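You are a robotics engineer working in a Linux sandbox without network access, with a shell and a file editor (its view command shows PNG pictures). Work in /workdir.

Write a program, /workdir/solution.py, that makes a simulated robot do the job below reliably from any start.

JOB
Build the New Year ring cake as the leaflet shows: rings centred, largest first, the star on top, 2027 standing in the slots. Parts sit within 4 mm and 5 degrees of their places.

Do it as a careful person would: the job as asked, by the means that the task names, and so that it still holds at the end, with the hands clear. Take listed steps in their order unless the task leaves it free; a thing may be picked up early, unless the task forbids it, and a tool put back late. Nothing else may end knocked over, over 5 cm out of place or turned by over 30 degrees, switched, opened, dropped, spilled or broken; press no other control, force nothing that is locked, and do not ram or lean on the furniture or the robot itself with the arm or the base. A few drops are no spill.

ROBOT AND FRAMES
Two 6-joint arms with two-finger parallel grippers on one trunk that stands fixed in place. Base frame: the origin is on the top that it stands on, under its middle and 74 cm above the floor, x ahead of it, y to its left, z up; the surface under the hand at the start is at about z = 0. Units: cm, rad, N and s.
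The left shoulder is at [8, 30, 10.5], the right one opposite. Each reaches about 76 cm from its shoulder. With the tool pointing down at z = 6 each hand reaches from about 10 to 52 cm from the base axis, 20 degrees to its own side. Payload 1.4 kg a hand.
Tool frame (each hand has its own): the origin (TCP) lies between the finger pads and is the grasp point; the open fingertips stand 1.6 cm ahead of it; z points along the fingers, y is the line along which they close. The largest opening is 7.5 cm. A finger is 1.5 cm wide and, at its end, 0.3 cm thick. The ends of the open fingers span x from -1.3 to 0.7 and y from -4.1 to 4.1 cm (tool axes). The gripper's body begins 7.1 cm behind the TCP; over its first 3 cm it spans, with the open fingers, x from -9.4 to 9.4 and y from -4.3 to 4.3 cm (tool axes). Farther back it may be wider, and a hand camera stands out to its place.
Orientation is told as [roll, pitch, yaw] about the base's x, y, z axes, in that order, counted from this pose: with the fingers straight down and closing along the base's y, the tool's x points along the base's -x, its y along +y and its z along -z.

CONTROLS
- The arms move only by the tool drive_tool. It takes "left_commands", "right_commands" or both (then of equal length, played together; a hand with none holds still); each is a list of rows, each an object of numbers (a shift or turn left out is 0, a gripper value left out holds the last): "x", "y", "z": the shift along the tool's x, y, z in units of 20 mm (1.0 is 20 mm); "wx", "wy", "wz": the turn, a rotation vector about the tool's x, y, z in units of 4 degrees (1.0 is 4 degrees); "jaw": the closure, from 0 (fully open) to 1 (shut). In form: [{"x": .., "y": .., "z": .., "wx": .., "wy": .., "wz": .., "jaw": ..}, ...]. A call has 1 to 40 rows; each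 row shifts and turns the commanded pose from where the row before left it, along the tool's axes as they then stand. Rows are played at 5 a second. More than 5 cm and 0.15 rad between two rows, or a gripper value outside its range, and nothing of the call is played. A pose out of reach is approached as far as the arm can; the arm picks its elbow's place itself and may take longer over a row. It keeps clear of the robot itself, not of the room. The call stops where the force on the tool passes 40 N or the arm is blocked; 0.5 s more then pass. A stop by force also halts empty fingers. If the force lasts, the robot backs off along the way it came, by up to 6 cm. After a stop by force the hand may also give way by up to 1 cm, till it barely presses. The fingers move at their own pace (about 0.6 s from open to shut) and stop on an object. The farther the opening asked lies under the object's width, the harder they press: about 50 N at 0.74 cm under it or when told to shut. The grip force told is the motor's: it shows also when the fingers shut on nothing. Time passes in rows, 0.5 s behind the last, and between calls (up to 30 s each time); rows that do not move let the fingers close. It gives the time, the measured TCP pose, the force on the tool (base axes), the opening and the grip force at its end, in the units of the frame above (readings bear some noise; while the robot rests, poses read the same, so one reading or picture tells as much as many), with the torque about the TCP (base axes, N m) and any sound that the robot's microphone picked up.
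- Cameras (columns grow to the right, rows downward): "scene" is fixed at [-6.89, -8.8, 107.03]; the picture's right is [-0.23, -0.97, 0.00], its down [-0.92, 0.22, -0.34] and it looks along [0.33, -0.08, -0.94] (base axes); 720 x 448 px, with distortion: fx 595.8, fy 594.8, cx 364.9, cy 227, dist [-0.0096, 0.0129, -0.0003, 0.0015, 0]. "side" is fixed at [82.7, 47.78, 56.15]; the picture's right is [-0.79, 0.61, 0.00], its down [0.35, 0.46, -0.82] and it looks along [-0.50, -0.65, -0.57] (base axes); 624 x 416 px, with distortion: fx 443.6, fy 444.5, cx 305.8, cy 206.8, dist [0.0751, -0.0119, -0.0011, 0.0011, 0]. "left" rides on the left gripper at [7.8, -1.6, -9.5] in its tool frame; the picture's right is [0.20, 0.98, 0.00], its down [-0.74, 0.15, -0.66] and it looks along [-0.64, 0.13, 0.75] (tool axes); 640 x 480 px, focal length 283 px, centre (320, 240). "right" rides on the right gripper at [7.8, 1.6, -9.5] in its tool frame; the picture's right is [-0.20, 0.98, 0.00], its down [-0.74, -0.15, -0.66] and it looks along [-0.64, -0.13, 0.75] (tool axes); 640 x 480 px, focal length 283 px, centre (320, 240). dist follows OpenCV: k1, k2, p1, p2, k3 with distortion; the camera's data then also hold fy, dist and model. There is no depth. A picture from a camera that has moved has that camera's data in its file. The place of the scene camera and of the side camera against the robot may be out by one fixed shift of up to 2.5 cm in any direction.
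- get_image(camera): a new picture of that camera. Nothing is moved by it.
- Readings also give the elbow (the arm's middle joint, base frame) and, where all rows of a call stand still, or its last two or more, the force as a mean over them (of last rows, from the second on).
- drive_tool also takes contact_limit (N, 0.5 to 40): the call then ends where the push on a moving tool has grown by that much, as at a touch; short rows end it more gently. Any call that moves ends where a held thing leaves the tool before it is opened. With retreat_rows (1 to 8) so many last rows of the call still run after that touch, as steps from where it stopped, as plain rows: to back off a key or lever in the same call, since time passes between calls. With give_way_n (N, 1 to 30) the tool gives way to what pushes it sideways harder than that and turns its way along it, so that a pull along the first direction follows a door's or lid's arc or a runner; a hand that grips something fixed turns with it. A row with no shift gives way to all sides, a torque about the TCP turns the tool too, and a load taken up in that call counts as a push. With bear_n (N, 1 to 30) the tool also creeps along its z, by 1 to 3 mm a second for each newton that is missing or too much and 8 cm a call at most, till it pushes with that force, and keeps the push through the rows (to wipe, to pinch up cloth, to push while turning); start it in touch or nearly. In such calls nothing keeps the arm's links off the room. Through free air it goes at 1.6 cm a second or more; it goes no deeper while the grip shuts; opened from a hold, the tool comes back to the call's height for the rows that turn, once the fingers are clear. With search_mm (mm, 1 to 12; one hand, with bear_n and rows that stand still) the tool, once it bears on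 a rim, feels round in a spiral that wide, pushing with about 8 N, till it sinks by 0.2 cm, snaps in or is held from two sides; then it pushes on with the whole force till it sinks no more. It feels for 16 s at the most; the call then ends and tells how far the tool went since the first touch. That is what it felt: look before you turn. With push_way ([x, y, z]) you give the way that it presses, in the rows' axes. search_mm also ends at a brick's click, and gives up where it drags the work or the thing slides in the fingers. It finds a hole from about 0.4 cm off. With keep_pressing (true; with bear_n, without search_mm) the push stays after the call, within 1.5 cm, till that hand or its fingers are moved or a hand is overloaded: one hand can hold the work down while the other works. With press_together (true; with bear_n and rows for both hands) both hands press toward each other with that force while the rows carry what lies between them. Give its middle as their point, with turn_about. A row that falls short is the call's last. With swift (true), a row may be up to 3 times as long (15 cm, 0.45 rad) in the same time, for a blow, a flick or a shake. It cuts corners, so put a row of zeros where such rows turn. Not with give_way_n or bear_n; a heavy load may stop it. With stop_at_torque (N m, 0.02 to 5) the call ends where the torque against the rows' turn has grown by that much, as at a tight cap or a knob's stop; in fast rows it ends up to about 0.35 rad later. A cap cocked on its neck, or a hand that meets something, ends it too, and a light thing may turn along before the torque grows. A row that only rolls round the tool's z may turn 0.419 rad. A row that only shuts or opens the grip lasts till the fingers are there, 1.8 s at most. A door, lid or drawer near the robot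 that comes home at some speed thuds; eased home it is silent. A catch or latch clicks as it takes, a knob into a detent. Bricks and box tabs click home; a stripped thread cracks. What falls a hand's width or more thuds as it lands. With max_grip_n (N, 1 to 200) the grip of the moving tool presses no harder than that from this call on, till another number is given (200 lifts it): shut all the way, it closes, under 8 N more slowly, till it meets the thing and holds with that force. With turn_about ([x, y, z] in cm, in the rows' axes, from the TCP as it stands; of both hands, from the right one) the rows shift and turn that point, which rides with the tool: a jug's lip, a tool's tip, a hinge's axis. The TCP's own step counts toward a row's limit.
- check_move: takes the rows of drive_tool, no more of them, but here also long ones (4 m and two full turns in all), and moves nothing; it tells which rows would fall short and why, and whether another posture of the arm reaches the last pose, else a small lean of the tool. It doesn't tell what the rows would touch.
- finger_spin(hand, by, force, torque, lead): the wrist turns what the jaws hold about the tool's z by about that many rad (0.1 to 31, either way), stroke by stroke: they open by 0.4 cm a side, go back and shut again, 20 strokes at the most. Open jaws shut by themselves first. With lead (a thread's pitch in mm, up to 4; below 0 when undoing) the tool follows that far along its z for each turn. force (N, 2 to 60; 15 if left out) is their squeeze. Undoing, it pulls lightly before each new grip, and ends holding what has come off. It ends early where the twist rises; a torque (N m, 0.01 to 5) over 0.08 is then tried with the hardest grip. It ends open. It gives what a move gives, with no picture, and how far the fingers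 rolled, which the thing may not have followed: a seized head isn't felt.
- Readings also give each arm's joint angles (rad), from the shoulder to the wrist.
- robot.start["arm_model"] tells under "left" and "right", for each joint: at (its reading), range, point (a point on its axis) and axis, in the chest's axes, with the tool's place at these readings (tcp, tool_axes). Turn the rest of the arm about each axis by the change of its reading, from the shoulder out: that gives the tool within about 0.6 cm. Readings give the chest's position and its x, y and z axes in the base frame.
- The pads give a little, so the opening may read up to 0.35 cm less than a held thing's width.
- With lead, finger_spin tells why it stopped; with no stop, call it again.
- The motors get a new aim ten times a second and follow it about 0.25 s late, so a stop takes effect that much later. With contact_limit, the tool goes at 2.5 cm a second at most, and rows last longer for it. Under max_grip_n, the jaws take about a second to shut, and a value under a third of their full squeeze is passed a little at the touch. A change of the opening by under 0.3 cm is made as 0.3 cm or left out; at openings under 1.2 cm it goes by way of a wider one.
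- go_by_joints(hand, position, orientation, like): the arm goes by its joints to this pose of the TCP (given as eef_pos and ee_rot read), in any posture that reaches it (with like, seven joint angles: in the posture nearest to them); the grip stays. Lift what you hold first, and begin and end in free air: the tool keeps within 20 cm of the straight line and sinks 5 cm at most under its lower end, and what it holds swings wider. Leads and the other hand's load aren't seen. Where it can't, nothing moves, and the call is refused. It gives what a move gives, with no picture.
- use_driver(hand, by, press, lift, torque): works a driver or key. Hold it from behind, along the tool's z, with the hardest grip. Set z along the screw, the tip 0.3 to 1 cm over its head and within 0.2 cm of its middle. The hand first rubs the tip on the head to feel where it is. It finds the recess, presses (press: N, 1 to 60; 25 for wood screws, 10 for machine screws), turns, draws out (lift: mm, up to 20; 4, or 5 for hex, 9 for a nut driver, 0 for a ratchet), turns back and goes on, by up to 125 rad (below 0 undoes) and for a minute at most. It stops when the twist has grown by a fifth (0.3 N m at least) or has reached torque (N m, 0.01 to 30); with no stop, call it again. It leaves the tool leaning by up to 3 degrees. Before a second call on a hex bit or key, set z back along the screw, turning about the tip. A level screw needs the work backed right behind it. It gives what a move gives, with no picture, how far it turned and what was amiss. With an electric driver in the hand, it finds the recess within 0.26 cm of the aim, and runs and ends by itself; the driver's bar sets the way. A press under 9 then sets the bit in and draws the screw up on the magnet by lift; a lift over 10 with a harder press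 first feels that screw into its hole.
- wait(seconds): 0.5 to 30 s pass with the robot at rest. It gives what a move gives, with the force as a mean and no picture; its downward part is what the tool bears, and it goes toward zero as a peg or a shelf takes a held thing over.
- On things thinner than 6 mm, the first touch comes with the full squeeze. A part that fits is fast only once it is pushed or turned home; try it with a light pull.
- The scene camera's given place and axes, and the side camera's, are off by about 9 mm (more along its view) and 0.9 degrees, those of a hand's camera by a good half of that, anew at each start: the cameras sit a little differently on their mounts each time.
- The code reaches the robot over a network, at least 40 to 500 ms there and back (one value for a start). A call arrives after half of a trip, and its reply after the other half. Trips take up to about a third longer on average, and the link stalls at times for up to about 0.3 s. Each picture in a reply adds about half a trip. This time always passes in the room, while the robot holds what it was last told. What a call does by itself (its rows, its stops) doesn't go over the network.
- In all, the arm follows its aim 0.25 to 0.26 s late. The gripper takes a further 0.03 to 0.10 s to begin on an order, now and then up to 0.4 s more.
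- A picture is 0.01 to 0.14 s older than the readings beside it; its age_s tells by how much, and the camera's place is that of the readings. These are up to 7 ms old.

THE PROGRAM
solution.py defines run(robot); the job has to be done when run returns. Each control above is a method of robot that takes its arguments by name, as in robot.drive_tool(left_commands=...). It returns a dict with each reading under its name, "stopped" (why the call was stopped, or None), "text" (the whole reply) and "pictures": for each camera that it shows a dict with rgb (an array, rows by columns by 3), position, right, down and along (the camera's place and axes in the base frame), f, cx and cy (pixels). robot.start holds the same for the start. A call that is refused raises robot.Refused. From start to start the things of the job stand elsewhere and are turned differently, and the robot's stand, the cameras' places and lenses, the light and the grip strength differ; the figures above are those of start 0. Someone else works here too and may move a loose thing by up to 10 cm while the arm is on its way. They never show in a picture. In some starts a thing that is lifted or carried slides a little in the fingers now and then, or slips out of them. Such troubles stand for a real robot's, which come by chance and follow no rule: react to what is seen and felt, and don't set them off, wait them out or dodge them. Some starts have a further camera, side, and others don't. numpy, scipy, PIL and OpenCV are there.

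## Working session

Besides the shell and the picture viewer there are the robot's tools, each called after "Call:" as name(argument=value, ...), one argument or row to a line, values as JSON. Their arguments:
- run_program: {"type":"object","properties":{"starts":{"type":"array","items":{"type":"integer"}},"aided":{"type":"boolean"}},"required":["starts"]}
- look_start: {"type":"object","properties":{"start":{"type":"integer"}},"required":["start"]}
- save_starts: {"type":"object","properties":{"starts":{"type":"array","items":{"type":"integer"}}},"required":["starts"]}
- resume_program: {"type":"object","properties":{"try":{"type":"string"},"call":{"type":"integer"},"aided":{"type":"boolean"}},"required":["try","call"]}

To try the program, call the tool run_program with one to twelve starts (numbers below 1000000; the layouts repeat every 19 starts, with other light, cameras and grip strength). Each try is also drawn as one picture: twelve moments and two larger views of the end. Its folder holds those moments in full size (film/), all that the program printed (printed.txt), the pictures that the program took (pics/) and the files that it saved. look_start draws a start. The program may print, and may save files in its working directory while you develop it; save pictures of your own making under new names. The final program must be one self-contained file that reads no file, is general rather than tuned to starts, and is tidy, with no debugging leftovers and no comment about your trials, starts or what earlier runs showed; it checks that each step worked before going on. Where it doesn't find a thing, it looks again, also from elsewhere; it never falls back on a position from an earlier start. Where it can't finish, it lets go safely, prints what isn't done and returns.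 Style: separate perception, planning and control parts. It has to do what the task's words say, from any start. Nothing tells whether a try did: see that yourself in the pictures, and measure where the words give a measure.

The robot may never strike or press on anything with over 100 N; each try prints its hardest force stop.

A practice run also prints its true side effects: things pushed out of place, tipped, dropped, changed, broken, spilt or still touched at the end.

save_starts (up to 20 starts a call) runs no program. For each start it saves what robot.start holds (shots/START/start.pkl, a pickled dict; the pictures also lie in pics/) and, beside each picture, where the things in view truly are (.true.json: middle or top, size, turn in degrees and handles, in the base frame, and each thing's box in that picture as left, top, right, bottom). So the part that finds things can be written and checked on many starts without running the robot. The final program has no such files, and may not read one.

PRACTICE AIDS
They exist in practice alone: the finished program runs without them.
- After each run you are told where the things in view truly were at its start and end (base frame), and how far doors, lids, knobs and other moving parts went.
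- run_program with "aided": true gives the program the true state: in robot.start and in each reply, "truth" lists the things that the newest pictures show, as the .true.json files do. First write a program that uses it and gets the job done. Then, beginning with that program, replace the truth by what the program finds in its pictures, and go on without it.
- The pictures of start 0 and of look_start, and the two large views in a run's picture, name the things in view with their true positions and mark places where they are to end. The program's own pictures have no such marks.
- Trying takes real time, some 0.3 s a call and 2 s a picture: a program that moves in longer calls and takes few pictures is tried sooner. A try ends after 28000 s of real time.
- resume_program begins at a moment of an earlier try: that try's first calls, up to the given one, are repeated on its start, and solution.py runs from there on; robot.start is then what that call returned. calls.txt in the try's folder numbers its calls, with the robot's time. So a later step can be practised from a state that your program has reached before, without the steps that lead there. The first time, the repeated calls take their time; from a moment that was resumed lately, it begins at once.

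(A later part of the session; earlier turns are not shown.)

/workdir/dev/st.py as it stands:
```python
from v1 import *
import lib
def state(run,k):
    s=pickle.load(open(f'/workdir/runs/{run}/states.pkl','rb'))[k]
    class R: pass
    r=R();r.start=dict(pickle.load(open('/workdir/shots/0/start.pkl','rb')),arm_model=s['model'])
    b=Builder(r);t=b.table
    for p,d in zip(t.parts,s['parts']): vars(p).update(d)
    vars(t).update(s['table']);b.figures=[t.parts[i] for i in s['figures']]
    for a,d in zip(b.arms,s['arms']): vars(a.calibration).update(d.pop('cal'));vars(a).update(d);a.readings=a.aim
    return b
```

View /workdir/runs/047_start110/film.png

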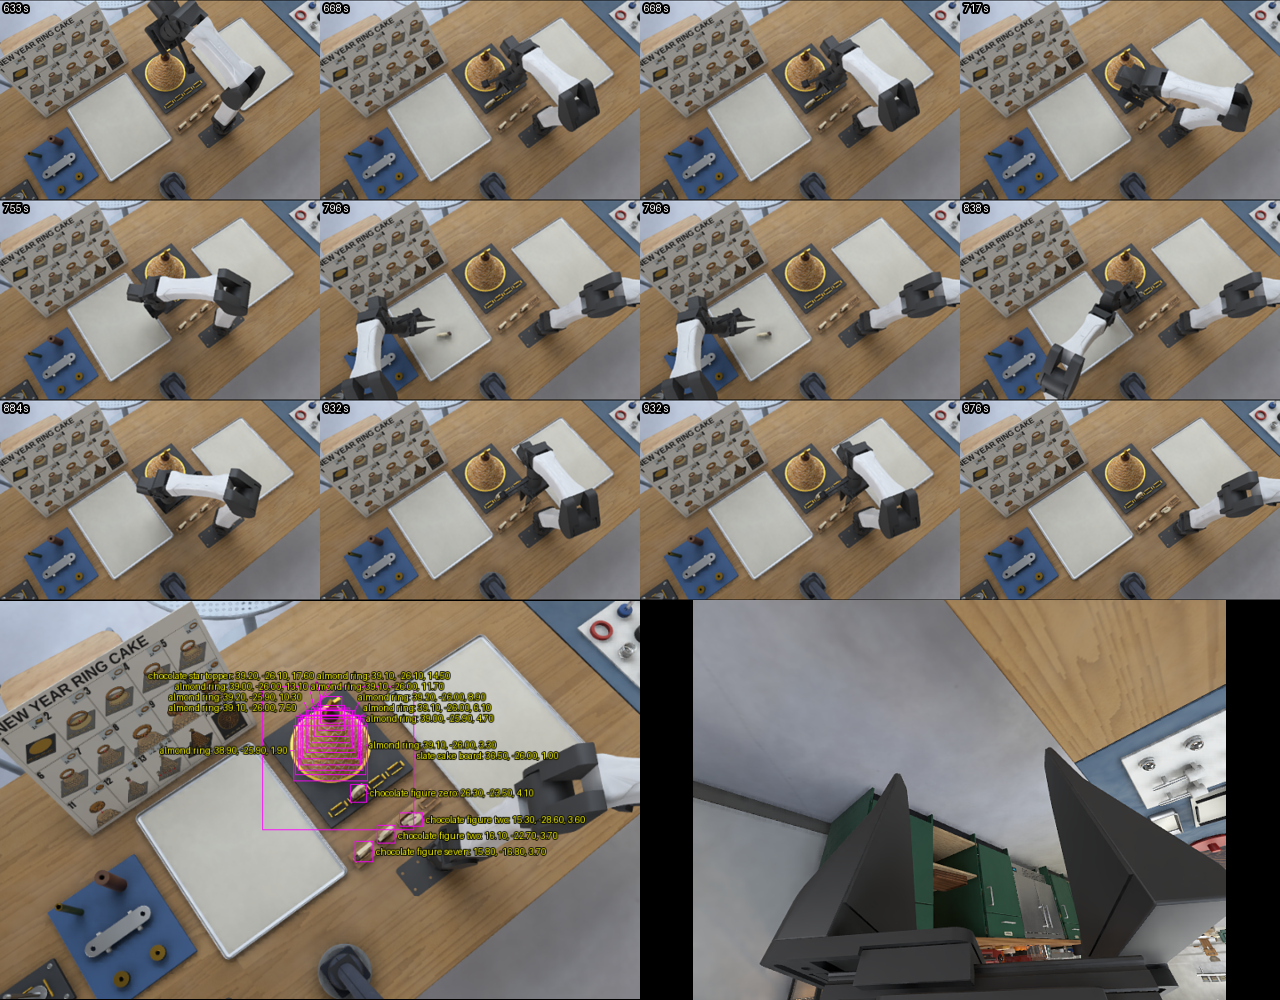

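```bash
cd /workdir && wc -l src/* && cat src/60_plan*
```

```text
   133 src/10_geometry.py
   168 src/20_arm_model.py
   269 src/30_parts.py
   331 src/40_view.py
   133 src/42_board.py
    96 src/44_ring.py
   134 src/46_solid.py
   278 src/48_parts_seen.py
   443 src/60_plan.py
   196 src/70_arm.py
   341 src/75_handling.py
   299 src/80_builder.py
  2821 total
# ======================================================================================
# Planning
# ======================================================================================

CLUTTER_TOP = 2.0
UNSEEN_PARTS_TOP = 7.5
NEIGHBOURS_TOP = 14.0
POLE = (0.0, 0.0, 5.0, 200.0)
PARKED_ARM_RADIUS = 7.0
HOME_GROUND = np.array([(-15, 65, 0), (-15, -65, 0), (30, 45, 0), (30, -45, 0)])
REGRASP_COST = 8.0
NUDGE = 1.0


def region_around(point_lists):
    return ConvexHull(np.vstack(point_lists)[:, :2]).equations


def outside(region, points):
    return (points[..., :2] @ region[:, :2].T + region[:, 2]).max(-1)


def hand_spheres(side, opening):
    """Spheres (x, y, z, radius) in the tool frame that enclose the hand but for its tips."""
    half = opening / 2
    finger = [(0.0, half + 0.3, -1.0, 0.7), (-2.3, half, -1.2, 0.5), (-4.7, half, -3.8, 0.5),
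              (0.0, half + 1.0, -3.5, 0.9), (0.0, half + 1.8, -5.8, 1.0),
              (-6.4, half + 0.3, -4.9, 0.6), (-8.0, half + 1.0, -6.2, 1.2)]
    fingers = [(x, sign * y, z, radius) for x, y, z, radius in finger for sign in (-1, 1)]
    body = [(x, y, -7.2, 1.7) for x in (-7.8, -4.4, -1.0) for y in (-3.3, 0.0, 3.3)]
    camera = [(*apply(nominal_mount(side), (x, 0, -1.1)), 1.8) for x in (-1.1, 1.1)]
    wrist = [(3.5, 0, -10.5, 1.7), (-4.4, 0, -12.0, 4.0), (-4.4, 0, -17.0, 4.5)]
    return np.array(fingers + body + camera + wrist)


@dataclass
class Surroundings:
    """What the hand keeps clear of: upright columns (x, y, radius, top), the low clutter
    outside the patch where the job's things stand, and the tall clutter outside the reserve.
    The fingertips, which reach in between the parts, keep clear of their spheres."""

    columns: np.ndarray
    spheres: np.ndarray
    floor: float
    patch: np.ndarray
    reserve: np.ndarray

    def clearance(self, centres, radii):
        x, y, radius, top = self.columns.T
        aside = np.hypot(centres[..., :1] - x, centres[..., 1:2] - y) - radius
        above = centres[..., 2:] - top
        apart = np.where((aside > 0) & (above > 0), np.hypot(aside, above), np.maximum(aside, above))
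        floor = self.floor + np.minimum(1.2 * radii, CLUTTER_TOP)
        return (np.minimum(apart.min(-1), centres[..., 2] - floor) - radii).min(-1)

    def sunk(self, spheres):
        """How far these spheres have to rise till they are over all that is beside them."""
        x, y, radius, top = self.columns.T
        beside = np.hypot(spheres[:, :1] - x, spheres[:, 1:2] - y) < radius + spheres[:, 3:]
        return np.where(beside, top - spheres[:, 2:3] + spheres[:, 3:], 0).max()

    def fingertip_clearance(self, tools, opening):
        tips = apply(tools, [(0.0, sign * (opening / 2 + 0.15), 1.3) for sign in (-1, 1)])
        near = self.spheres[length(self.spheres[:, :3] - tips.reshape(-1, 3).mean(0)) < 14]
        apart = length(tips[..., None, :] - near[:, :3]) - near[:, 3] - 0.45
        return apart.min((-1, -2), initial=np.inf)

    def overhang(self, centres, radii):
        """How far the hand stands out into space where unknown things may be."""
        height = centres[..., 2]
        near, far = (outside(region, centres) + radii - 0.2 * height
                     for region in (self.patch, self.reserve))
        return np.maximum(np.minimum(near, NEIGHBOURS_TOP + radii - height), far).max(-1)


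class Table:
    """What is known of the board, the parts and the ground that they stand on."""

    def __init__(self, feet):
        self.feet = feet
        self.board = None
        self.rings = [Ring(level) for level in range(RING_COUNT)]
        self.star = Star()
        self.figures = [Figure(digit, slot) for slot, digit in enumerate(YEAR)]
        self.parts = [*self.rings, self.star, *self.figures]
        self.ground = [apply(foot, 8 * circle(8)) for foot in feet]
        self.trays = []
        self.in_doubt = False

    def known(self):
        return [part for part in self.parts if not part.lost]

    def others(self, part):
        return [other for other in self.known() if other is not part]

    def map_ground(self):
        """Takes the ground under the board and under the parts found so far as known."""
        self.ground.append(apply(self.board, np.stack(grid((-14, 14), (-13, 13), (0,)), -1)))
        self.ground += [origin(part.pose) + (part.radius + 2) * circle(12)
                        for part in self.known()]

    def batches(self):
        """The rings to either side of the board, where each lot lies on its own tray."""
        batches = ([ring for ring in self.rings if not self.over_board(ring.pose)
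                    and side * apply(inverse(self.board), origin(ring.pose))[1] > 0]
                   for side in (-1, 1))
        return [rings for rings in batches if rings]

    def map_trays(self):
        self.trays = [region_around([origin(ring.pose) + ring.radius * circle(12)
                                     for ring in rings]) for rings in self.batches()]

    def stack(self):
        """The rings on the board, from the lowest up."""
        return sorted((part for part in self.on_board() if isinstance(part, Ring)),
                      key=lambda ring: ring.pose[2, 3])

    def toppings(self):
        """The other parts on the board, with their poses."""
        return [(part, part.pose) for part in self.on_board() if not isinstance(part, Ring)]

    def stack_height(self, pose):
        """The exact height of a ring at this pose if it lies level in the stack, or None."""
        level = round((pose[2, 3] - DISC_TOP) / RING_HEIGHT)
        aside = length((origin(pose) - origin(self.rings[0].goal(self.board)))[:2])
        stacked = level >= 0 and aside < 2.5 and tilt_of(pose) < 0.06
        return DISC_TOP + level * RING_HEIGHT if stacked else None

    def over_board(self, pose):
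        return (np.abs(apply(inverse(self.board), origin(pose))[:2]) < BOARD_HALF).all()

    def on_board(self):
        return [part for part in self.known() if self.over_board(part.pose)]

    def room(self, without=None, moved=None):
        poses = {part: part.pose for part in self.parts
                 if part.pose is not None and part is not without} | (moved or {})
        columns = [column for part, pose in poses.items() for column in part.columns(pose)]
        columns += [POLE] + [(*origin(foot)[:2], 3.5, 9.0) for foot in self.feet]
        spheres = np.vstack([np.zeros((0, 4))] + [part.body(pose) for part, pose in poses.items()])
        unseen = any(part.pose is None for part in self.parts)
        return Surroundings(np.array(columns), spheres, unseen * (UNSEEN_PARTS_TOP - CLUTTER_TOP),
                            region_around(self.ground), region_around(self.ground + [HOME_GROUND]))

    def covering(self, part, pose, above):
        """The other parts that lie on this one, or would if it had this pose."""
        def covers(other):
            apart = other.body(other.pose)[:, None] - part.body(pose) * (1, 1, 1, -1)
            near = length(apart[..., :2]) < apart[..., 3] - 0.3
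            return near.any() and apart[..., 2][near].mean() > above

        return list(filter(covers, self.others(part)))

    def next_to_move(self, part):
        """The part itself, or what has to be cleared away before it can go to its place."""
        blocking = (self.covering(part, part.pose, 0.6)
                    + self.covering(part, part.goal(self.board), -0.6))
        for _ in self.parts:
            if blocking:
                part = max(blocking, key=lambda other: other.body(other.pose)[:, 2].mean())
                blocking = self.covering(part, part.pose, 0.6)
        return part

    def search_spots(self, middle, radius):
        """Where a part may rest near this place: on the ground or on top of the rings."""
        spots = spots_about(np.r_[middle[:2], 0.6], radius, 0.45)
        for top in self.stack()[-1:]:
            if length((origin(top.pose) - middle)[:2]) < radius + 4:
                spots = np.vstack([spots] + [spots_about(origin(top.pose) + up * UP, top.radius, 0.35)
                                             for up in (-2.2, -0.8, 0.6, RING_HEIGHT)])
        return spots

    def stops(self, part, stance=np.eye(4)):
        """Poses in which the part can be put down for a while: on the trays, or at the
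        place from which it was taken."""
        spots = origin(self.board) + np.stack(grid(span(40, 3), span(54, 3), (TRAY_TOP,)), -1)
        on_tray = np.any([outside(tray, spots) < -part.radius for tray in self.trays], 0)
        x, y, radius, _ = self.room(part).columns.T
        apart = (np.hypot(spots[:, :1] - x, spots[:, 1:2] - y) - radius).min(1)
        spots = spots[on_tray & (apart > part.radius + 1.5)]
        spots = spots[::1 + len(spots) // 20]
        stops = (shift(*spots.T)[:, None] @ headings(12, stance)).reshape(-1, 4, 4)
        if part.home is not None and tilt_of(stance) < 0.2:
            if all(part.gap(part.home, other) > 0.2 for other in self.others(part)):
                stops = np.concatenate([stops, part.home @ part.sides])
        return stops


def room_for(arm, joints, room, opening, load=None):
    """The clearance of the arm in these postures, and its overhang."""
    frames = [arm.calibration.base() @ frame for frame in link_frames(np.nan_to_num(joints))]
    spheres = hand_spheres(arm.side, opening)
    if load is not None:
        spheres = np.vstack([spheres, load])
    forearm = np.stack([origin(frames[3]), (origin(frames[2]) + origin(frames[3])) / 2], -2)
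    centres = np.concatenate([apply(frames[6], spheres[:, :3]), forearm], -2)
    radii = np.r_[spheres[:, 3], 5.0, 4.0]
    beside = length(centres[..., :2] - origin(arm.foot)[:2] * (1, -1)) - PARKED_ARM_RADIUS - radii
    return (np.minimum(room.clearance(centres, radii), beside.min(-1)),
            room.overhang(centres, radii))


def own_clearance(arm, joints):
    return self_clearance(arm.calibration.readings(np.nan_to_num(joints))) - 0.4


def posture_cost(arm, tools, room, opening):
    """How awkward it is for the arm to hold these tool poses; infinite where it cannot."""
    joints = arm.solve(tools)
    margin = joint_margin(arm.calibration.readings(joints))
    cost = np.full(margin.shape, np.inf)
    usable = margin > 0.02
    joints, margin = joints[usable], margin[usable]
    clearance, overhang = room_for(arm, joints, room, opening)
    own = own_clearance(arm, joints)
    cost[usable] = (4 * np.maximum(0.25 - margin, 0) + 0.15 * joints[:, 5] ** 2
                    + 0.5 * (joints[:, 4] - np.pi / 2) ** 2
                    + np.maximum(2.0 - clearance, 0) ** 2 / 2 + 10 * np.maximum(0.5 - clearance, 0)
                    + np.maximum(1.0 - own, 0)
                    + np.maximum(overhang - 1.0, 0) / 2
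                    + np.where((clearance < -0.3) | (own < 0) | (overhang > 7.0), np.inf, 0))
    return cost


def lifted(tools, height):
    return shift(z=height) @ tools


def standing_back(arm, tool, room, opening):
    """A pose behind a lifted tool pose, for a wider view, as far as the arm has room."""
    back, up = grid(np.arange(0.0, 5.1, 1.0), (0.0, 1.0, 2.0))
    tools = shift(z=up) @ tool @ shift(z=-back)
    return tools[(posture_cost(arm, tools, room, opening) - 0.5 * back + 0.1 * up).argmin()]


def handling_cost(arm, part, poses, grip, room, grasps=None):
    """For each way to hold the part and each pose of it, the cost to take it or set it down."""
    grasps = (grip.poses if grasps is None else grasps)[:, None]
    tools = poses @ grasps
    stages = [(tools, grip.opening), (tools, grip.width), (lifted(tools, part.lift), grip.opening)]
    if part.swing:
        stages += [(lifted(part.swung(poses, share) @ grasps, height), grip.width)
                   for share, height in ((0.5, 0.0), (1.0, part.lift))]
    cost = np.max([posture_cost(arm, stage, room, opening) for stage, opening in stages], 0)
    return cost + 4 * tilt_of(tools @ FINGERS_DOWN) ** 2


@dataclass
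class Transfer:
    """How an arm moves a part: as if turned by stance, with the tool at grasp, to the goal."""

    arm: "Arm"
    grip: Grip
    grasp: np.ndarray
    stance: np.ndarray
    goal: np.ndarray
    cost: float


def taking_cost(arm, part, starts, grip, room):
    """As handling_cost, with the room for the fingertips and the picks that failed before."""
    picks = starts @ grip.poses[:, None]
    cost = (handling_cost(arm, part, starts, grip, room)
            + 20 * np.maximum(0.3 - room.fingertip_clearance(picks, grip.opening), 0))
    for failed in part.failed_picks:
        cost += 1.5 * np.exp(-(extent(to_step(inverse(failed) @ picks)) / 6) ** 2)
    return cost


def plan_transfer(arms, part, goals, room, extra=0.0):
    """The cheapest way to bring the part to one of the goals, each with its extra cost."""
    def wrist_rolls(poses):
        return np.nan_to_num(arm.solve(poses @ grip.poses[:, None]))[..., 5]

    plans = []
    nearby = (length(origin(goals) - origin(part.pose)) < NUDGE) * isinstance(part, Ring)
    for arm, grip in itertools.product(arms, part.usable_grips()):
        put = handling_cost(arm, part, goals, grip, room) + extra + grip.cost + arm.handicap
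        for tip in grip.play:
            if any(plan.cost < put.min() + 4 * abs(tip) for plan in plans):
                continue
            stances, wide = part.sides @ turn("y", tip), grip.widened(tip)
            starts = part.pose @ stances
            take = (taking_cost(arm, part, starts, wide, room) + 4 * abs(tip)
                    + 8 * np.maximum(tilt_of(starts) - tilt_of(part.pose), 0))
            turning = ((0.05 + 50 * nearby) * wrap(yaw_of(starts)[:, None] - yaw_of(goals)) ** 2
                       + part.swing * (wrist_rolls(starts)[..., None]
                                       - wrist_rolls(goals)[:, None]) ** 2)
            cost = take[..., None] + put[:, None] + turning
            grasp, start, goal = np.unravel_index(cost.argmin(), cost.shape)
            plans.append(Transfer(arm, wide, grip.poses[grasp], stances[start], goals[goal],
                                  cost.min()))
    return min(plans, key=lambda plan: plan.cost)


def plan_move(arms, table, part, aside=False):
    """The next transfer: to the goal, or to a stop from which other grasps lead there.

    A part that has fallen over may first have to be laid where there is room to stand it up.
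    """
    room, goal = table.room(part), part.goal(table.board)
    goals = goal @ part.symmetries
    barred = np.inf if aside else 0.0
    direct = plan_transfer(arms, part, goals, room, barred)
    if direct.cost < REGRASP_COST:
        return direct
    stages = [(table.stops(part), part.grips)]
    if part.lying and isinstance(part, Star) and not aside:
        stages.append((goal @ headings(24, np.eye(4)), part.grips))
    if part.lying:
        stages.append((table.stops(part, part.laid_down()), part.usable_grips()))
    count, extra = len(goals), np.zeros(len(goals))
    for stops, grips in [stage for stage in stages if len(stage[0])]:
        onward = np.min([(handling_cost(arm, part, stops, grip, room) + grip.cost + arm.handicap
                          + (handling_cost(arm, part, goals, grip, room) + extra).min(1)[:, None])
                         .min(0) for arm, grip in itertools.product(arms, grips)], 0)
        goals = np.concatenate([goals, stops])
        extra = np.r_[extra, np.minimum(onward, 60.0) + REGRASP_COST]
    extra[:count] = barred
    return plan_transfer(arms, part, goals, room, extra)


def plan_figures(arms, table):
    """The figures, each with a slot for its digit, in the order that is easiest to place."""
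    def goal(figure, slot):
        return shift(*apply(table.board, (0, SLOT_SIDEWAYS[slot] - SLOT_SIDEWAYS[figure.slot], 0))
                     - origin(table.board)) @ figure.goal(table.board)

    @cache
    def cost(figure, slot, done):
        room = table.room(figure, {other: goal(other, place) for other, place in done})
        return min(plan_transfer(arms, figure, goal(figure, slot)[None], room).cost, 25.0)

    sharings = [list(zip(table.figures, slots)) for slots in itertools.permutations(range(4))
                if all(YEAR[slot] == figure.digit for figure, slot in zip(table.figures, slots))]
    orders = [order for pairs in sharings for order in itertools.permutations(pairs)]
    return min(orders, key=lambda order: sum(cost(*pair, frozenset(order[:index]))
                                             for index, pair in enumerate(order)))


def plan_view(arm, target, eyes, room, front=None):
    """The cost and the posture for a clear, slanting view of the target, unlike those from
    the given eyes; from the direction front, if that is given."""
    tools = aiming(arm, target, *grid((19.0, 23.0, 28.0, 34.0), span(3.0, 0.25),
                                      np.arange(-0.6, 0.65, 0.15), span(0.6, 0.3)))
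    rays = origin(tools @ arm.calibration.mount()) - target
    sight = room.clearance(target + rays[:, None] * np.linspace(0.35, 0.9, 6)[:, None], 0.0)
    ways = unit(rays)
    askew = np.arccos(ways[:, 2]) - 0.55 if front is None else length(ways - unit(front))
    cost = (posture_cost(arm, tools, room, FULL_OPENING) + 3 * arm.handicap + 15 * askew ** 2
            + 0.15 * length(rays) + 2 * np.maximum(2.0 - sight, 0)
            + sum(8 * np.exp(-(length(ways - unit(eye - target)) / 0.5) ** 2) for eye in eyes))
    joints = arm.solve(tools)
    usable = np.isfinite(cost)
    cost[usable] += 3 * np.maximum(4.0 - room_for(arm, joints[usable], room, FULL_OPENING)[0], 0)
    return cost.min(), joints[cost.argmin()]


def peaks(spots, scores, count):
    """The best few spots that lie well apart."""
    for _ in range(count):
        best = spots[scores.argmax()]
        scores = np.where(length(spots - best) < 8.0, -np.inf, scores)
        yield best


def raised(arm, joints, height):
    """A posture with the tool at this height, leaning out and drawn in only as needed."""
    tool = forward(joints)
    if tool[2, 3] >= height:
        return joints
    lean, inward = grid(np.arange(0, 0.9, 0.1), np.arange(-6.0, 22.0, 2.0))
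    plane = upright(tool[0, 3], tool[1, 3], tool[2, 3], joints[0])
    postures = backward(plane @ shift(-inward, 0, height - tool[2, 3]) @ turn("y", -lean)
                        @ inverse(plane) @ tool)
    cost = np.where(joint_margin(postures) > 0.06, 20 * lean + np.abs(inward), np.inf)
    return postures[cost.argmin()] if np.isfinite(cost.min()) else joints


def plan_route(arm, goal, room, opening, load=None):
    """The corners of a short joint-space route that keeps well clear of everything.

    Routes over the top are tried first; the best is varied at random while it is too close.
    """
    def rate(vias):
        corners = np.insert(vias, (0, 2), (start, goal), axis=1)
        joints = np.linspace(corners[:, :-1], corners[:, 1:], 16, axis=2).reshape(len(vias), -1, 6)
        steps = length(np.diff(origin(forward(joints)), axis=1, prepend=0.0))
        way = np.cumsum(steps, 1) - steps[:, :1]
        clearance, overhang = room_for(arm, joints, room, opening, load)
        wanted = np.minimum(clearance[:, :1] + 0.3 * way,
                            clearance[:, -1:] + 0.3 * (way[:, -1:] - way))
        lack = (np.minimum(wanted, 3.5) - clearance).max(1)
        allowed = max(overhang[0, 0], overhang[0, -1], 1.0)
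        return lack, (way[:, -1] + 5 * length(np.diff(corners, axis=1)).sum(1) + 60 * lack
                      + 100 * np.maximum(-own_clearance(arm, joints).min(1), 0)
                      + 1000 * np.maximum(0.04 - joint_margin(vias).min(1), 0)
                      + 10 * np.maximum(overhang.max(1) - allowed, 0))

    start, random = arm.joints, np.random.default_rng(0)
    vias = [np.linspace(start, goal, 4)[1:3]]
    for height in range(8, 37, 4):
        first, second = raised(arm, start, height), raised(arm, goal, height)
        vias += [(first, (first + goal) / 2), ((start + second) / 2, second), (first, second)]
    vias = np.array(vias)
    for spread in (0.4, 0.3, 0.2, 0.2, 0.1, 0.0):
        lack, cost = rate(vias)
        best = vias[np.argsort(cost)[:4]]
        if lack[cost.argmin()] < 0.8:
            break
        vias = np.concatenate([best, np.repeat(best, 25, 0) + random.normal(0, spread, (100, 2, 6))])
    if lack[cost.argmin()] > 2.5:
        raise Trouble(f"there is no way through for the {arm.side} arm")
    return [*best[0], goal]


def aiming(arm, target, distance, yaw, pitch, roll=0.0, pixel=(0.0, -100.0)):
    """Tool poses whose camera has the target at this distance and offset from its centre."""
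    tools = turn("z", yaw) @ turn("y", pitch) @ turn("x", roll) @ FINGERS_DOWN
    mount = arm.calibration.mount()
    ray = mount[:3, :3] @ unit(np.array([*pixel, 283.0]))
    offset = origin(mount) + np.multiply.outer(distance, ray)
    tools[..., :3, 3] = target - (tools[..., :3, :3] @ offset[..., None])[..., 0]
    return tools


def plan_calibration(arm, board, room, count):
    """Postures, as unlike as may be, that all have the board in view from a safe height."""
    tools = aiming(arm, origin(board), *grid((23.0, 28.0, 34.0, 40.0), span(2.4, 0.4),
                                             (-0.7, -0.45, -0.2, 0.05), (-0.3, 0.0, 0.3)))
    joints = arm.solve(tools)
    joints = joints[(joint_margin(joints) > 0.1) & (np.abs(joints[:, 5]) < 1.7)]
    clearance, overhang = room_for(arm, joints, room, FULL_OPENING)
    joints = joints[(clearance > 4.0) & (overhang < 0.0) & (own_clearance(arm, joints) > 2.0)]
    if len(joints) < count:
        return list(joints)
    scaled = joints * (1.0, 1.5, 1.5, 1.5, 1.5, 0.7)
    chosen = [length(scaled - np.median(scaled, 0)).argmin()]
    while len(chosen) < count:
        chosen.append(length(scaled[:, None] - scaled[chosen]).min(1).argmax())
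    return sorted(joints[chosen], key=lambda posture: posture[5])
```

```bash
cd /workdir && cat src/10_* src/20_* src/30_* && cat dev/o2.py
```

```text
"""Builds the New Year ring cake: ten rings, largest first, the star, then 2027.

Lengths are in cm and angles in rad. A pose is a 4 x 4 matrix; most functions also take
stacks of poses. The file has five parts: geometry, models, perception, planning, control.
"""
import copy
import itertools
from dataclasses import dataclass, replace
from functools import cache, cached_property

import cv2
import numpy as np
from scipy.optimize import least_squares
from scipy.spatial import ConvexHull
from scipy.spatial.transform import Rotation

# ======================================================================================
# Geometry
# ======================================================================================

UP = np.array([0.0, 0.0, 1.0])
FINGERS_DOWN = np.diag([-1.0, 1.0, -1.0, 1.0])


def shift(x=0.0, y=0.0, z=0.0):
    x, y, z = np.broadcast_arrays(x, y, z)
    pose = np.tile(np.eye(4), x.shape + (1, 1))
    pose[..., :3, 3] = np.stack([x, y, z], -1)
    return pose


def turn(axis, angle):
    """The pose turned about the x, y or z axis."""
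    i, j = {"x": (1, 2), "y": (2, 0), "z": (0, 1)}[axis]
    pose = np.tile(np.eye(4), np.shape(angle) + (1, 1))
    pose[..., i, i] = pose[..., j, j] = np.cos(angle)
    pose[..., j, i] = np.sin(angle)
    pose[..., i, j] = -np.sin(angle)
    return pose


def upright(x, y, z=0.0, yaw=0.0):
    return shift(x, y, z) @ turn("z", yaw)


def from_step(step):
    """The pose for six numbers: a shift and a rotation vector."""
    step = np.array(step, float)
    pose = shift(step[..., 0], step[..., 1], step[..., 2])
    turned = Rotation.from_rotvec(step[..., 3:].reshape(-1, 3)).as_matrix()
    pose[..., :3, :3] = turned.reshape(step.shape[:-1] + (3, 3))
    return pose


def to_step(pose):
    vector = Rotation.from_matrix(pose[..., :3, :3].reshape(-1, 3, 3)).as_rotvec()
    return np.concatenate([pose[..., :3, 3], vector.reshape(pose.shape[:-2] + (3,))], -1)


def inverse(pose):
    result = np.zeros_like(pose)
    result[..., :3, :3] = np.swapaxes(pose[..., :3, :3], -1, -2)
    result[..., :3, 3:] = -result[..., :3, :3] @ pose[..., :3, 3:]
    result[..., 3, 3] = 1.0
    return result


def apply(pose, points):
    """One point or a list of points, taken from the pose's frame to the outer one."""
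    points = np.asarray(points, float)
    if points.ndim == 1:
        return pose[..., :3, :3] @ points + pose[..., :3, 3]
    return points @ np.swapaxes(pose[..., :3, :3], -1, -2) + pose[..., None, :3, 3]


def origin(pose):
    return pose[..., :3, 3]


def yaw_of(pose):
    return np.arctan2(pose[..., 1, 0], pose[..., 0, 0])


def tilt_of(pose):
    return np.arccos(np.clip(pose[..., 2, 2], -1.0, 1.0))


def levelled(pose, z):
    return upright(pose[0, 3], pose[1, 3], z, yaw_of(pose))


def length(vectors):
    return np.linalg.norm(vectors, axis=-1)


def unit(vectors):
    return vectors / (length(vectors)[..., None] + 1e-12)


def wrap(angle):
    return (angle + np.pi) % (2 * np.pi) - np.pi


def extent(steps):
    """The size of each step in cm, with a turn counted as a shift that takes as long."""
    return np.maximum(length(steps[..., :3]), 32 * length(steps[..., 3:]))


def circle(count):
    angle = np.linspace(0, 2 * np.pi, count, endpoint=False)
    return np.stack([np.cos(angle), np.sin(angle), 0 * angle], -1)


def grid(*axes):
    """All combinations of the given values, one array for each axis."""
    return [values.ravel() for values in np.meshgrid(*axes, indexing="ij")]


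def span(half, step):
    count = int(np.ceil(half / step - 1e-9))
    return np.arange(-count, count + 1) * step


def spots_about(middle, radius, step):
    offsets = np.stack(grid(span(radius, step), span(radius, step), (0.0,)), -1)
    return middle + offsets[length(offsets) <= radius]


def between(start, goal, shares):
    """Poses on the straight way from start to goal."""
    return start @ from_step(np.outer(shares, to_step(inverse(start) @ goal)))


# ======================================================================================
# Models: the arm and its hand
# ======================================================================================

SHOULDER = (2.0, 10.5)
UPPER_ARM = 26.4
FOREARM = np.hypot(6.0, 24.5)
FOREARM_CRANK = np.arctan2(6.0, 24.5)
WRIST_LINK = 7.4
WRIST_TO_TOOL = turn("x", -np.pi / 2) @ shift(4.4, 0.0, 16.63)
JOINT_LOW = np.array([-2.58, -1.536, 0.035, -1.536, 0.035, -2.059])
JOINT_HIGH = np.array([2.58, 2.059, 3.054, 1.536, 3.107, 2.059])
FULL_OPENING = 7.5

# Corners of one finger in the tool frame; y counts from its pad.
FINGER = {
    "tip": (0.45, 0.07, 1.74), "nail": (0.60, 0.30, 1.66), "knee": (0.68, 0.75, -1.18),
    "shoulder": (0.68, 2.66, -5.70), "heel": (-0.65, -0.03, 1.37), "back": (-5.02, 0.22, -3.65),
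    "root": (0.68, 0.0, -5.70), "far root": (-8.6, 0.0, -5.70), "far shoulder": (-8.6, 2.0, -5.70),
}


def fingertip_height(tool, opening):
    corners = np.array([FINGER[name] for name in ("tip", "nail", "heel")]) + (0, opening / 2, 0)
    return apply(tool, np.vstack([corners, corners * (1, -1, 1)]))[:, 2].min()


def nominal_mount(side):
    """The pose of a hand's camera in its tool frame."""
    sign = 1.0 if side == "right" else -1.0
    mount = shift(7.8, 1.6 * sign, -9.45)
    mount[:3, :3] = Rotation.from_matrix([[-0.2028 * sign, -0.7382, -0.6433],
                                          [0.9792, -0.1530 * sign, -0.1332 * sign],
                                          [0.0, -0.6570, 0.7539]]).as_matrix()
    return mount


def link_frames(joints):
    """The frames of the six joints and of the tool, from the arm's foot."""
    q = np.moveaxis(np.asarray(joints, float), -1, 0)
    steps = [turn("z", q[0]),
             shift(SHOULDER[0], 0, SHOULDER[1]) @ turn("y", q[1]),
             shift(z=UPPER_ARM) @ turn("y", q[2] - FOREARM_CRANK),
             shift(z=FOREARM) @ turn("y", q[3] + FOREARM_CRANK),
             shift(z=WRIST_LINK) @ turn("x", q[4]),
             turn("y", q[5]),
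             WRIST_TO_TOOL]
    return list(itertools.accumulate(steps, np.matmul))


def forward(joints):
    return link_frames(joints)[-1]


def backward(tool):
    """The joint angles for a tool pose (elbow up); NaN where it is out of reach."""
    wrist = tool @ inverse(WRIST_TO_TOOL)
    x, y, z = np.moveaxis(origin(wrist), -1, 0)
    azimuth = np.arctan2(y, x)
    axes = turn("z", -azimuth) @ wrist
    pitch = np.arctan2(axes[..., 0, 1], axes[..., 2, 1]) % (2 * np.pi)
    swing = np.arccos(np.clip(axes[..., 1, 1], -1, 1))
    roll = np.arctan2(axes[..., 1, 0], -axes[..., 1, 2])
    out = np.hypot(x, y) - SHOULDER[0] - WRIST_LINK * np.sin(pitch)
    up = z - SHOULDER[1] - WRIST_LINK * np.cos(pitch)
    cosine = (out ** 2 + up ** 2 - UPPER_ARM ** 2 - FOREARM ** 2) / (2 * UPPER_ARM * FOREARM)
    bend = np.arccos(np.where(np.abs(cosine) < 1, cosine, np.nan))
    lift = np.arctan2(out, up) - np.arctan2(FOREARM * np.sin(bend),
                                            UPPER_ARM + FOREARM * np.cos(bend))
    elbow = bend + FOREARM_CRANK
    return np.stack([azimuth, lift, elbow, pitch - lift - elbow, swing, roll], -1)


def joint_margin(joints):
    """How far (rad) a posture is from a joint's stop or from the stretched elbow."""
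    low = JOINT_LOW + np.array([0, 0, FOREARM_CRANK + 0.25, 0, 0.3, 0])
    high = JOINT_HIGH - np.array([0, 0, 0.15, 0, 0.3, 0])
    margin = np.minimum(joints - low, high - joints).min(-1)
    return np.where(np.isnan(margin), -1.0, margin)


def self_clearance(joints):
    """How far the hand is from where the robot would stop it for the arm's own shoulder."""
    frames = link_frames(joints)
    spheres = np.array([(x, y, -5.5, 1.7) for x in (-7.8, -4.3, -0.9) for y in (-3.4, 0.0, 3.4)]
                       + [(8.4, y, -10.1, 0.7) for y in (-1.7, 1.7)]
                       + [(3.5, 0, -10.5, 1.7), (-1.3, 0, -12.0, 4.0), (-4.4, 0, -17.0, 4.5)])
    centres = apply(inverse(frames[1]) @ frames[6], spheres[:, :3])
    upper_arm = np.hypot(length(centres[..., :2]), np.minimum(centres[..., 2], 0)) - 4.2
    return (np.minimum(length(centres) - 6.4, upper_arm) - spheres[:, 3]).min(-1)


def gravity_torques(joints):
    """The torque (N m) that the arm's own weight puts on each joint."""
    frames = link_frames(joints)
    places = [origin(frame) for frame in frames]
    weights = [(1, 13.7, (places[1] + places[2]) / 2), (2, 9.8, (places[2] + places[3]) / 2),
               (3, 3.9, places[4]), (5, 7.8, apply(frames[6], (-3.0, 0.0, -11.0)))]
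    torques = np.zeros(np.shape(joints))
    for joint, axis in enumerate((2, 1, 1, 1, 0, 1)):
        moment = sum(np.cross(centre - places[joint], -UP) * weight / 100
                     for link, weight, centre in weights if link >= joint)
        torques[..., joint] = (moment * frames[joint][..., :3, axis]).sum(-1)
    return torques


class Calibration:
    """Maps an arm's joint readings to where its tool and camera truly are.

    The unknowns are the foot's place, joint offsets, sag and play under gravity, and the
    camera's mount. They are fitted to camera poses that were measured on the cake board.
    """

    SPREAD = np.r_[[2.0] * 2, [0.05] * 6, [0.004] * 6, [0.006] * 6, [0.03] * 3, [0.003] * 3]

    def __init__(self, foot, mount):
        self.foot = foot
        self.seen_mount = mount
        self.values = np.zeros(len(self.SPREAD))
        self.sightings = []

    def _parts(self, values=None):
        values = self.values if values is None else values
        return np.split(values, [2, 8, 14, 20])

    def _error(self, torques, values=None):
        _, offset, sag, play, _ = self._parts(values)
        return offset + sag * torques + play * np.tanh(torques / 0.05)

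    def base(self, values=None):
        return self.foot @ shift(*self._parts(values)[0])

    def mount(self, values=None):
        return self.seen_mount @ from_step(self._parts(values)[4])

    def true_joints(self, readings):
        return readings + self._error(gravity_torques(readings))

    def readings(self, true_joints):
        readings = true_joints - self._parts()[1]
        return true_joints - self._error(gravity_torques(readings))

    def tool(self, readings):
        return self.base() @ forward(self.true_joints(readings))

    def camera(self, readings):
        return self.tool(readings) @ self.mount()

    def learn(self, readings, camera, landmark, covariance):
        """Adds a measured camera pose; the covariance is that of the landmark's pose."""
        covariance = covariance + np.diag([0.03] * 3 + [0.001] * 3) ** 2
        weight = np.linalg.cholesky(np.linalg.inv(covariance)).T
        self.sightings.append((readings, gravity_torques(readings), camera, landmark, weight))
        self.fit()

    def fit(self):
        readings, torques, cameras, landmarks, weights = map(np.array, zip(*self.sightings))
        measured = inverse(landmarks) @ cameras

        def misfit(values):
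            tools = self.base(values) @ forward(readings + self._error(torques, values))
            steps = to_step(measured @ inverse(tools @ self.mount(values)) @ landmarks)
            return np.r_[(weights @ steps[..., None]).ravel(), values / self.SPREAD]

        self.values = least_squares(misfit, self.values, x_scale=self.SPREAD, loss="soft_l1",
                                    f_scale=2.0, max_nfev=15).x


# ======================================================================================
# Models: the cake
# ======================================================================================

BOARD_HALF = (12.5, 11.0)
BOARD_TOP = 1.0
DISC_RADIUS = 8.7
DISC_AHEAD = 2.5
DISC_TOP = 1.2
SLOT_AHEAD = -10.25
SLOT_SIDEWAYS = (7.52, 2.51, -2.51, -7.52)
SLOT_FLOOR = 1.2
RAIL_TOP = 1.9
TRAY_TOP = 0.4
RACK_FLOOR = 0.8
RING_COUNT = 10
RING_WALL = 1.5
RING_HEIGHT = 1.4
LEVEL_LEVER = 3.8
PEG_LENGTH = 1.0
YEAR = "2027"


def headings(count, *poses):
    """The poses, each turned to so many directions."""
    turns = turn("z", np.linspace(-np.pi, np.pi, count, endpoint=False))
    return np.concatenate([turns @ pose for pose in poses])


def on_a_ring(pose):
    return pose[2, 3] > DISC_TOP + RING_HEIGHT / 2 and tilt_of(pose) < 0.2


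@dataclass
class Grip:
    """A way to hold a part. The fingers close level on the pinch, along its y.

    play lists the angles by which they may tip the part as they close.
    """

    pinch: np.ndarray
    width: float
    opening: float
    below: float
    pitches: np.ndarray
    cost: float = 0.0
    play: tuple = (0.0,)

    @property
    def flat(self):
        """Whether the pads lie on the two faces of a plate."""
        return self.width < 1.0

    def widened(self, tip):
        """The grip, open enough to pass over a part that it will tip by this angle."""
        return replace(self, opening=self.opening + 2 * abs(np.sin(tip)) * self.pinch[2, 3])

    @cached_property
    def poses(self):
        """Tool poses in the part's frame whose fingers end so far below the pinch."""
        corners = np.array([FINGER[name] for name in ("knee", "nail", "tip", "heel", "back")])
        poses = []
        for leaning in turn("y", self.pitches) @ FINGERS_DOWN:
            x, _, z = apply(leaning, corners).T
            lowest = z.argmin()
            edges = [np.interp(z[lowest] + self.below, z[side], x[side])
                     for side in (np.s_[lowest::-1], np.s_[lowest:])]
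            poses.append(shift(-np.mean(edges), 0, -z[lowest] - self.below) @ leaning)
        return np.concatenate([self.pinch @ turn("z", yaw) @ poses for yaw in (0.0, np.pi)])


class Part:
    """A part of the cake. Its frame lies under its middle, with z up and x away from its face.

    level_stances lists the ways in which it may stand, stances those in which it may be found
    after a fall, symmetries the turns that leave it as it is, and sides those of them from
    which it may be taken.
    """

    symmetries = np.eye(4)[None]
    lift = 2.5
    squeeze = 12.0
    squash = 1.0
    swing = 0.0
    aim = 0.3

    def __init__(self, name):
        self.name = name
        self.pose = None
        self.home = None
        self.sides = self.symmetries
        self.lost = True
        self.failed_picks = []
        self.moves = 0
        self.nudges = 0
        self.searches = 0

    @property
    def lying(self):
        return tilt_of(self.pose) > 0.6

    @property
    def roll(self):
        """Which side of the part is up as it lies, as a turn from its face."""
        return np.arctan2(self.pose[2, 1], -self.pose[2, 0])

    def usable_grips(self):
        return [self.lying_grip()] if self.lying else self.grips

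    def grip_from_above(self, point, across, width, below):
        """A grip at this point of the part as it lies, closing along the given line."""
        pinch = shift(*point)
        ahead = unit(np.cross(across, self.pose[2, :3]))
        pinch[:3, :3] = np.transpose([ahead, across, np.cross(ahead, across)])
        return Grip(pinch, width, width + 1.5, below, span(0.8, 0.05))

    def body(self, pose):
        """Spheres (x, y, z, radius) that enclose the part."""
        return np.c_[apply(pose, self.spheres[:, :3]), self.spheres[:, 3]]

    def distance(self, pose, other):
        """How unlike two poses of the part are: in cm, with a turn counted by its reach."""
        steps = to_step(inverse(pose @ self.symmetries) @ other)
        return (length(apply(pose, self.centre) - apply(other, self.centre))
                + self.radius * length(steps[:, 3:]).min())

    def gap(self, pose, other):
        """How far the part, at this pose, would be from the other, as seen from above."""
        apart = self.body(pose)[:, None] - other.body(other.pose) * (1, 1, 1, -1)
        return (length(apart[..., :2]) - apart[..., 3]).min()

    def clashes(self, pose, other):
        """Whether the part, at this pose, would be in the same space as the other."""
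        apart = length(self.body(pose)[:, None, :3] - other.body(other.pose)[:, :3])
        return (apart.min(1) < 1.0).mean() > 0.3

    def columns(self, pose):
        """Upright columns (x, y, radius, top) that enclose the part."""
        return [(x, y, radius, z + radius) for x, y, z, radius in self.body(pose)]

    def offset(self, board):
        """How far the part is from its place: sideways, upward and by its turn."""
        steps = to_step(inverse(self.goal(board) @ self.symmetries) @ self.pose)
        aside = length(apply(self.pose, self.centre) - apply(self.goal(board), self.centre)
                       - steps[0, 2] * UP)
        return aside, abs(steps[0, 2]), length(steps[:, 3:]).min()


class Ring(Part):
    """A soft ring. It bears so little squeeze that a large one, held by its wall, would sag
    out of the fingers; so that is swung up about its far side and carried hanging.

    The wall is made of straight lengths, and bears the squeeze best where two of them meet.
    """

    symmetries = headings(24, np.eye(4))
    level_stances = np.eye(4)[None]
    centre = RING_HEIGHT / 2 * UP
    squash = 0.88
    aim = 0.24
    lying = False

    def __init__(self, level):
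        self.level = level
        self.radius = 8.0 - 0.6 * level
        super().__init__(f"the {2 * self.radius:.1f} cm ring")
        self.middle = self.radius - RING_WALL / 2
        self.waves = 26 - 2 * level
        by_wall = 2 * self.radius > FULL_OPENING - 1.0
        self.lever = self.middle if by_wall else 0.0
        self.squeeze = 5.0 if by_wall else 3.5
        self.sides = headings(16 if level < 6 else 12, np.eye(4)) if by_wall else self.symmetries
        self.swing = min(np.arccos(LEVEL_LEVER ** 2 / max(self.lever, LEVEL_LEVER) ** 2), 1.15)
        crest = circle(int(6 * self.middle)) * self.middle + self.centre
        self.spheres = np.c_[crest, np.full(len(crest), 0.8)]
        self.stances = np.concatenate([self.level_stances] + [
            headings(int(5 + 4.5 * rise), shift(z=rise) @ turn("x", np.arcsin(rise / self.radius)))
            for rise in self.radius * np.sin([0.2, 0.4, 0.6, 0.8, 1.0])])
        width, opening = (RING_WALL, 3.0) if by_wall else (2 * self.radius, FULL_OPENING)
        self.grips, self.shallow_grips = (
            [Grip(shift(0, -self.lever, 0.6), width, opening, below, np.arange(-0.7, 0.25, 0.1))]
            for below in (0.45, 0.25))

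    def goal(self, board):
        return board @ shift(DISC_AHEAD, 0, DISC_TOP + self.level * RING_HEIGHT)

    def usable_grips(self):
        return self.shallow_grips if on_a_ring(self.pose) else self.grips

    def far_side(self, squash):
        return (self.middle + self.lever) * squash - self.lever

    def swung(self, poses, shares, squash=squash):
        """The poses, swung by these shares of the way to where the ring hangs."""
        pivot = shift(0, self.far_side(squash) + 0.4, 0.15)
        left = np.maximum(self.swing + np.arcsin(poses[..., 2, 1]), 0)
        return poses @ pivot @ turn("x", -left * shares) @ inverse(pivot)

    def columns(self, pose):
        x, y, z = origin(pose)
        return [(x, y, self.radius, z + RING_HEIGHT + self.radius * np.sin(tilt_of(pose)))]

    def offset(self, board):
        return *super().offset(board)[:2], tilt_of(self.pose)


class Star(Part):
    symmetries = headings(2, np.eye(4))
    bed = shift(z=1.4) @ turn("y", 1.75) @ shift(z=-3.0)
    level_stances = headings(20, np.eye(4))
    stances = headings(20, np.eye(4), *bed @ turn("z", np.arange(4) * np.pi / 4))
    spheres = np.array([(0, 0, 0.9, 0.9), (0, 0, 1.7, 1.5), (0, 0, 4.6, 2.3)])
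    centre = 3.4 * UP
    radius = 2.3
    seat_depth = PEG_LENGTH
    grips = [Grip(shift(z=5.3), 4.3, 6.4, 1.0, np.arange(-1.0, 0.65, 0.1)),
             Grip(upright(0, 0, 4.7, np.pi / 2), 0.7, 3.0, 1.1, np.arange(-0.8, 0.65, 0.1), 1.0)]

    def __init__(self):
        super().__init__("the star")

    def laid_down(self):
        """The star as it would lie on a level surface, with the same side up as now."""
        return self.bed @ turn("z", self.roll)

    def lying_grip(self):
        return self.grip_from_above(2.0 * UP, unit(np.cross(UP, self.pose[2, :3])), 3.4, 0.6)

    def goal(self, board):
        return board @ shift(DISC_AHEAD, 0, DISC_TOP + RING_COUNT * RING_HEIGHT - PEG_LENGTH)


class Figure(Part):
    spheres = np.array([(0, y, z, 0.7) for y in (-1.2, 0, 1.2) for z in (0.7, 3.0, 5.3)])
    bed = shift(z=0.4) @ turn("y", np.pi / 2) @ shift(z=-2.9)
    level_stances = headings(24, np.eye(4))
    stances = headings(24, np.eye(4), *[
        shift(z=height) @ turn(axis, sign * tilt) @ shift(z=-2.9) for sign in (-1, 1)
        for axis, tilt, height in (("y", 0.45, 2.7), ("y", 0.9, 1.9), ("y", 1.25, 1.0),
                                   ("y", 1.57, 0.6), ("y", 1.9, 1.0), ("x", 1.65, 2.2))])
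    centre = 2.9 * UP
    radius = 1.8
    lift = 1.7
    seat_depth = RAIL_TOP - SLOT_FLOOR
    # For each digit: the height of its widest place, the middle of that and the width.
    WIDEST = {"0": (3.8, 0.0, 3.3), "2": (4.35, 0.06, 3.15), "7": (5.4, 0.0, 3.38)}

    def __init__(self, digit, slot):
        super().__init__(f"a figure {digit}")
        self.digit = digit
        self.slot = slot
        height, middle, width = self.WIDEST[digit]
        pitches = np.arange(-0.8, 0.65, 0.1)
        self.grips = [Grip(upright(0, 0, 5.35, np.pi / 2), 0.8, 2.6, 0.95, pitches,
                           play=(0.0, 0.1, -0.1, 0.2, -0.2, 0.3, -0.3, 0.42, -0.42)),
                      Grip(shift(0, middle, height), width, width + 1.3, 0.9, pitches, 1.5)]

    def laid_down(self):
        quarters = round(self.roll / (np.pi / 2))
        return shift(z=1.3 * (quarters % 2)) @ self.bed @ turn("z", quarters * np.pi / 2)

    def lying_grip(self):
        height, middle, width = self.WIDEST[self.digit]
        if abs(np.tan(self.roll)) < 1:
            return self.grip_from_above((0, middle, height), np.eye(3)[1], width, 0.5)
        return self.grip_from_above((0, np.sign(self.roll) * 1.2, height), np.eye(3)[0], 0.8, 0.9)

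    def goal(self, board):
        return board @ shift(SLOT_AHEAD, SLOT_SIDEWAYS[self.slot], SLOT_FLOOR)
from st import *
b=state('047_start110',11);t=b.table;p=b.next_part();print(p.name,origin(p.pose),tilt_of(p.pose))
plan=plan_move(b.arms,t,p);print(plan.cost,plan.arm.side,to_step(plan.stance),plan.grip.opening,origin(plan.goal))
b=state('047_start110',5);t=b.table;p=t.figures[1];a=b.arms[1]
L=load('047_start110')
for i in (21,22,23):
    e=L[i];j=a.calibration.true_joints(e['q']);print(i,e['q'],room_for(a,j,t.room(p),.8),own_clearance(a,j),joint_margin(e['q']))
print(e['tool']);print([origin(f)+origin(a.foot) for f in link_frames(j)])
sp=hand_spheres('left',.8);c=apply(e['tool'],sp[:,:3]);cl=t.room(p).clearance(c[:,None],sp[:,3:])
for k in np.argsort(cl)[:4]: print(sp[k],c[k],cl[k])
```

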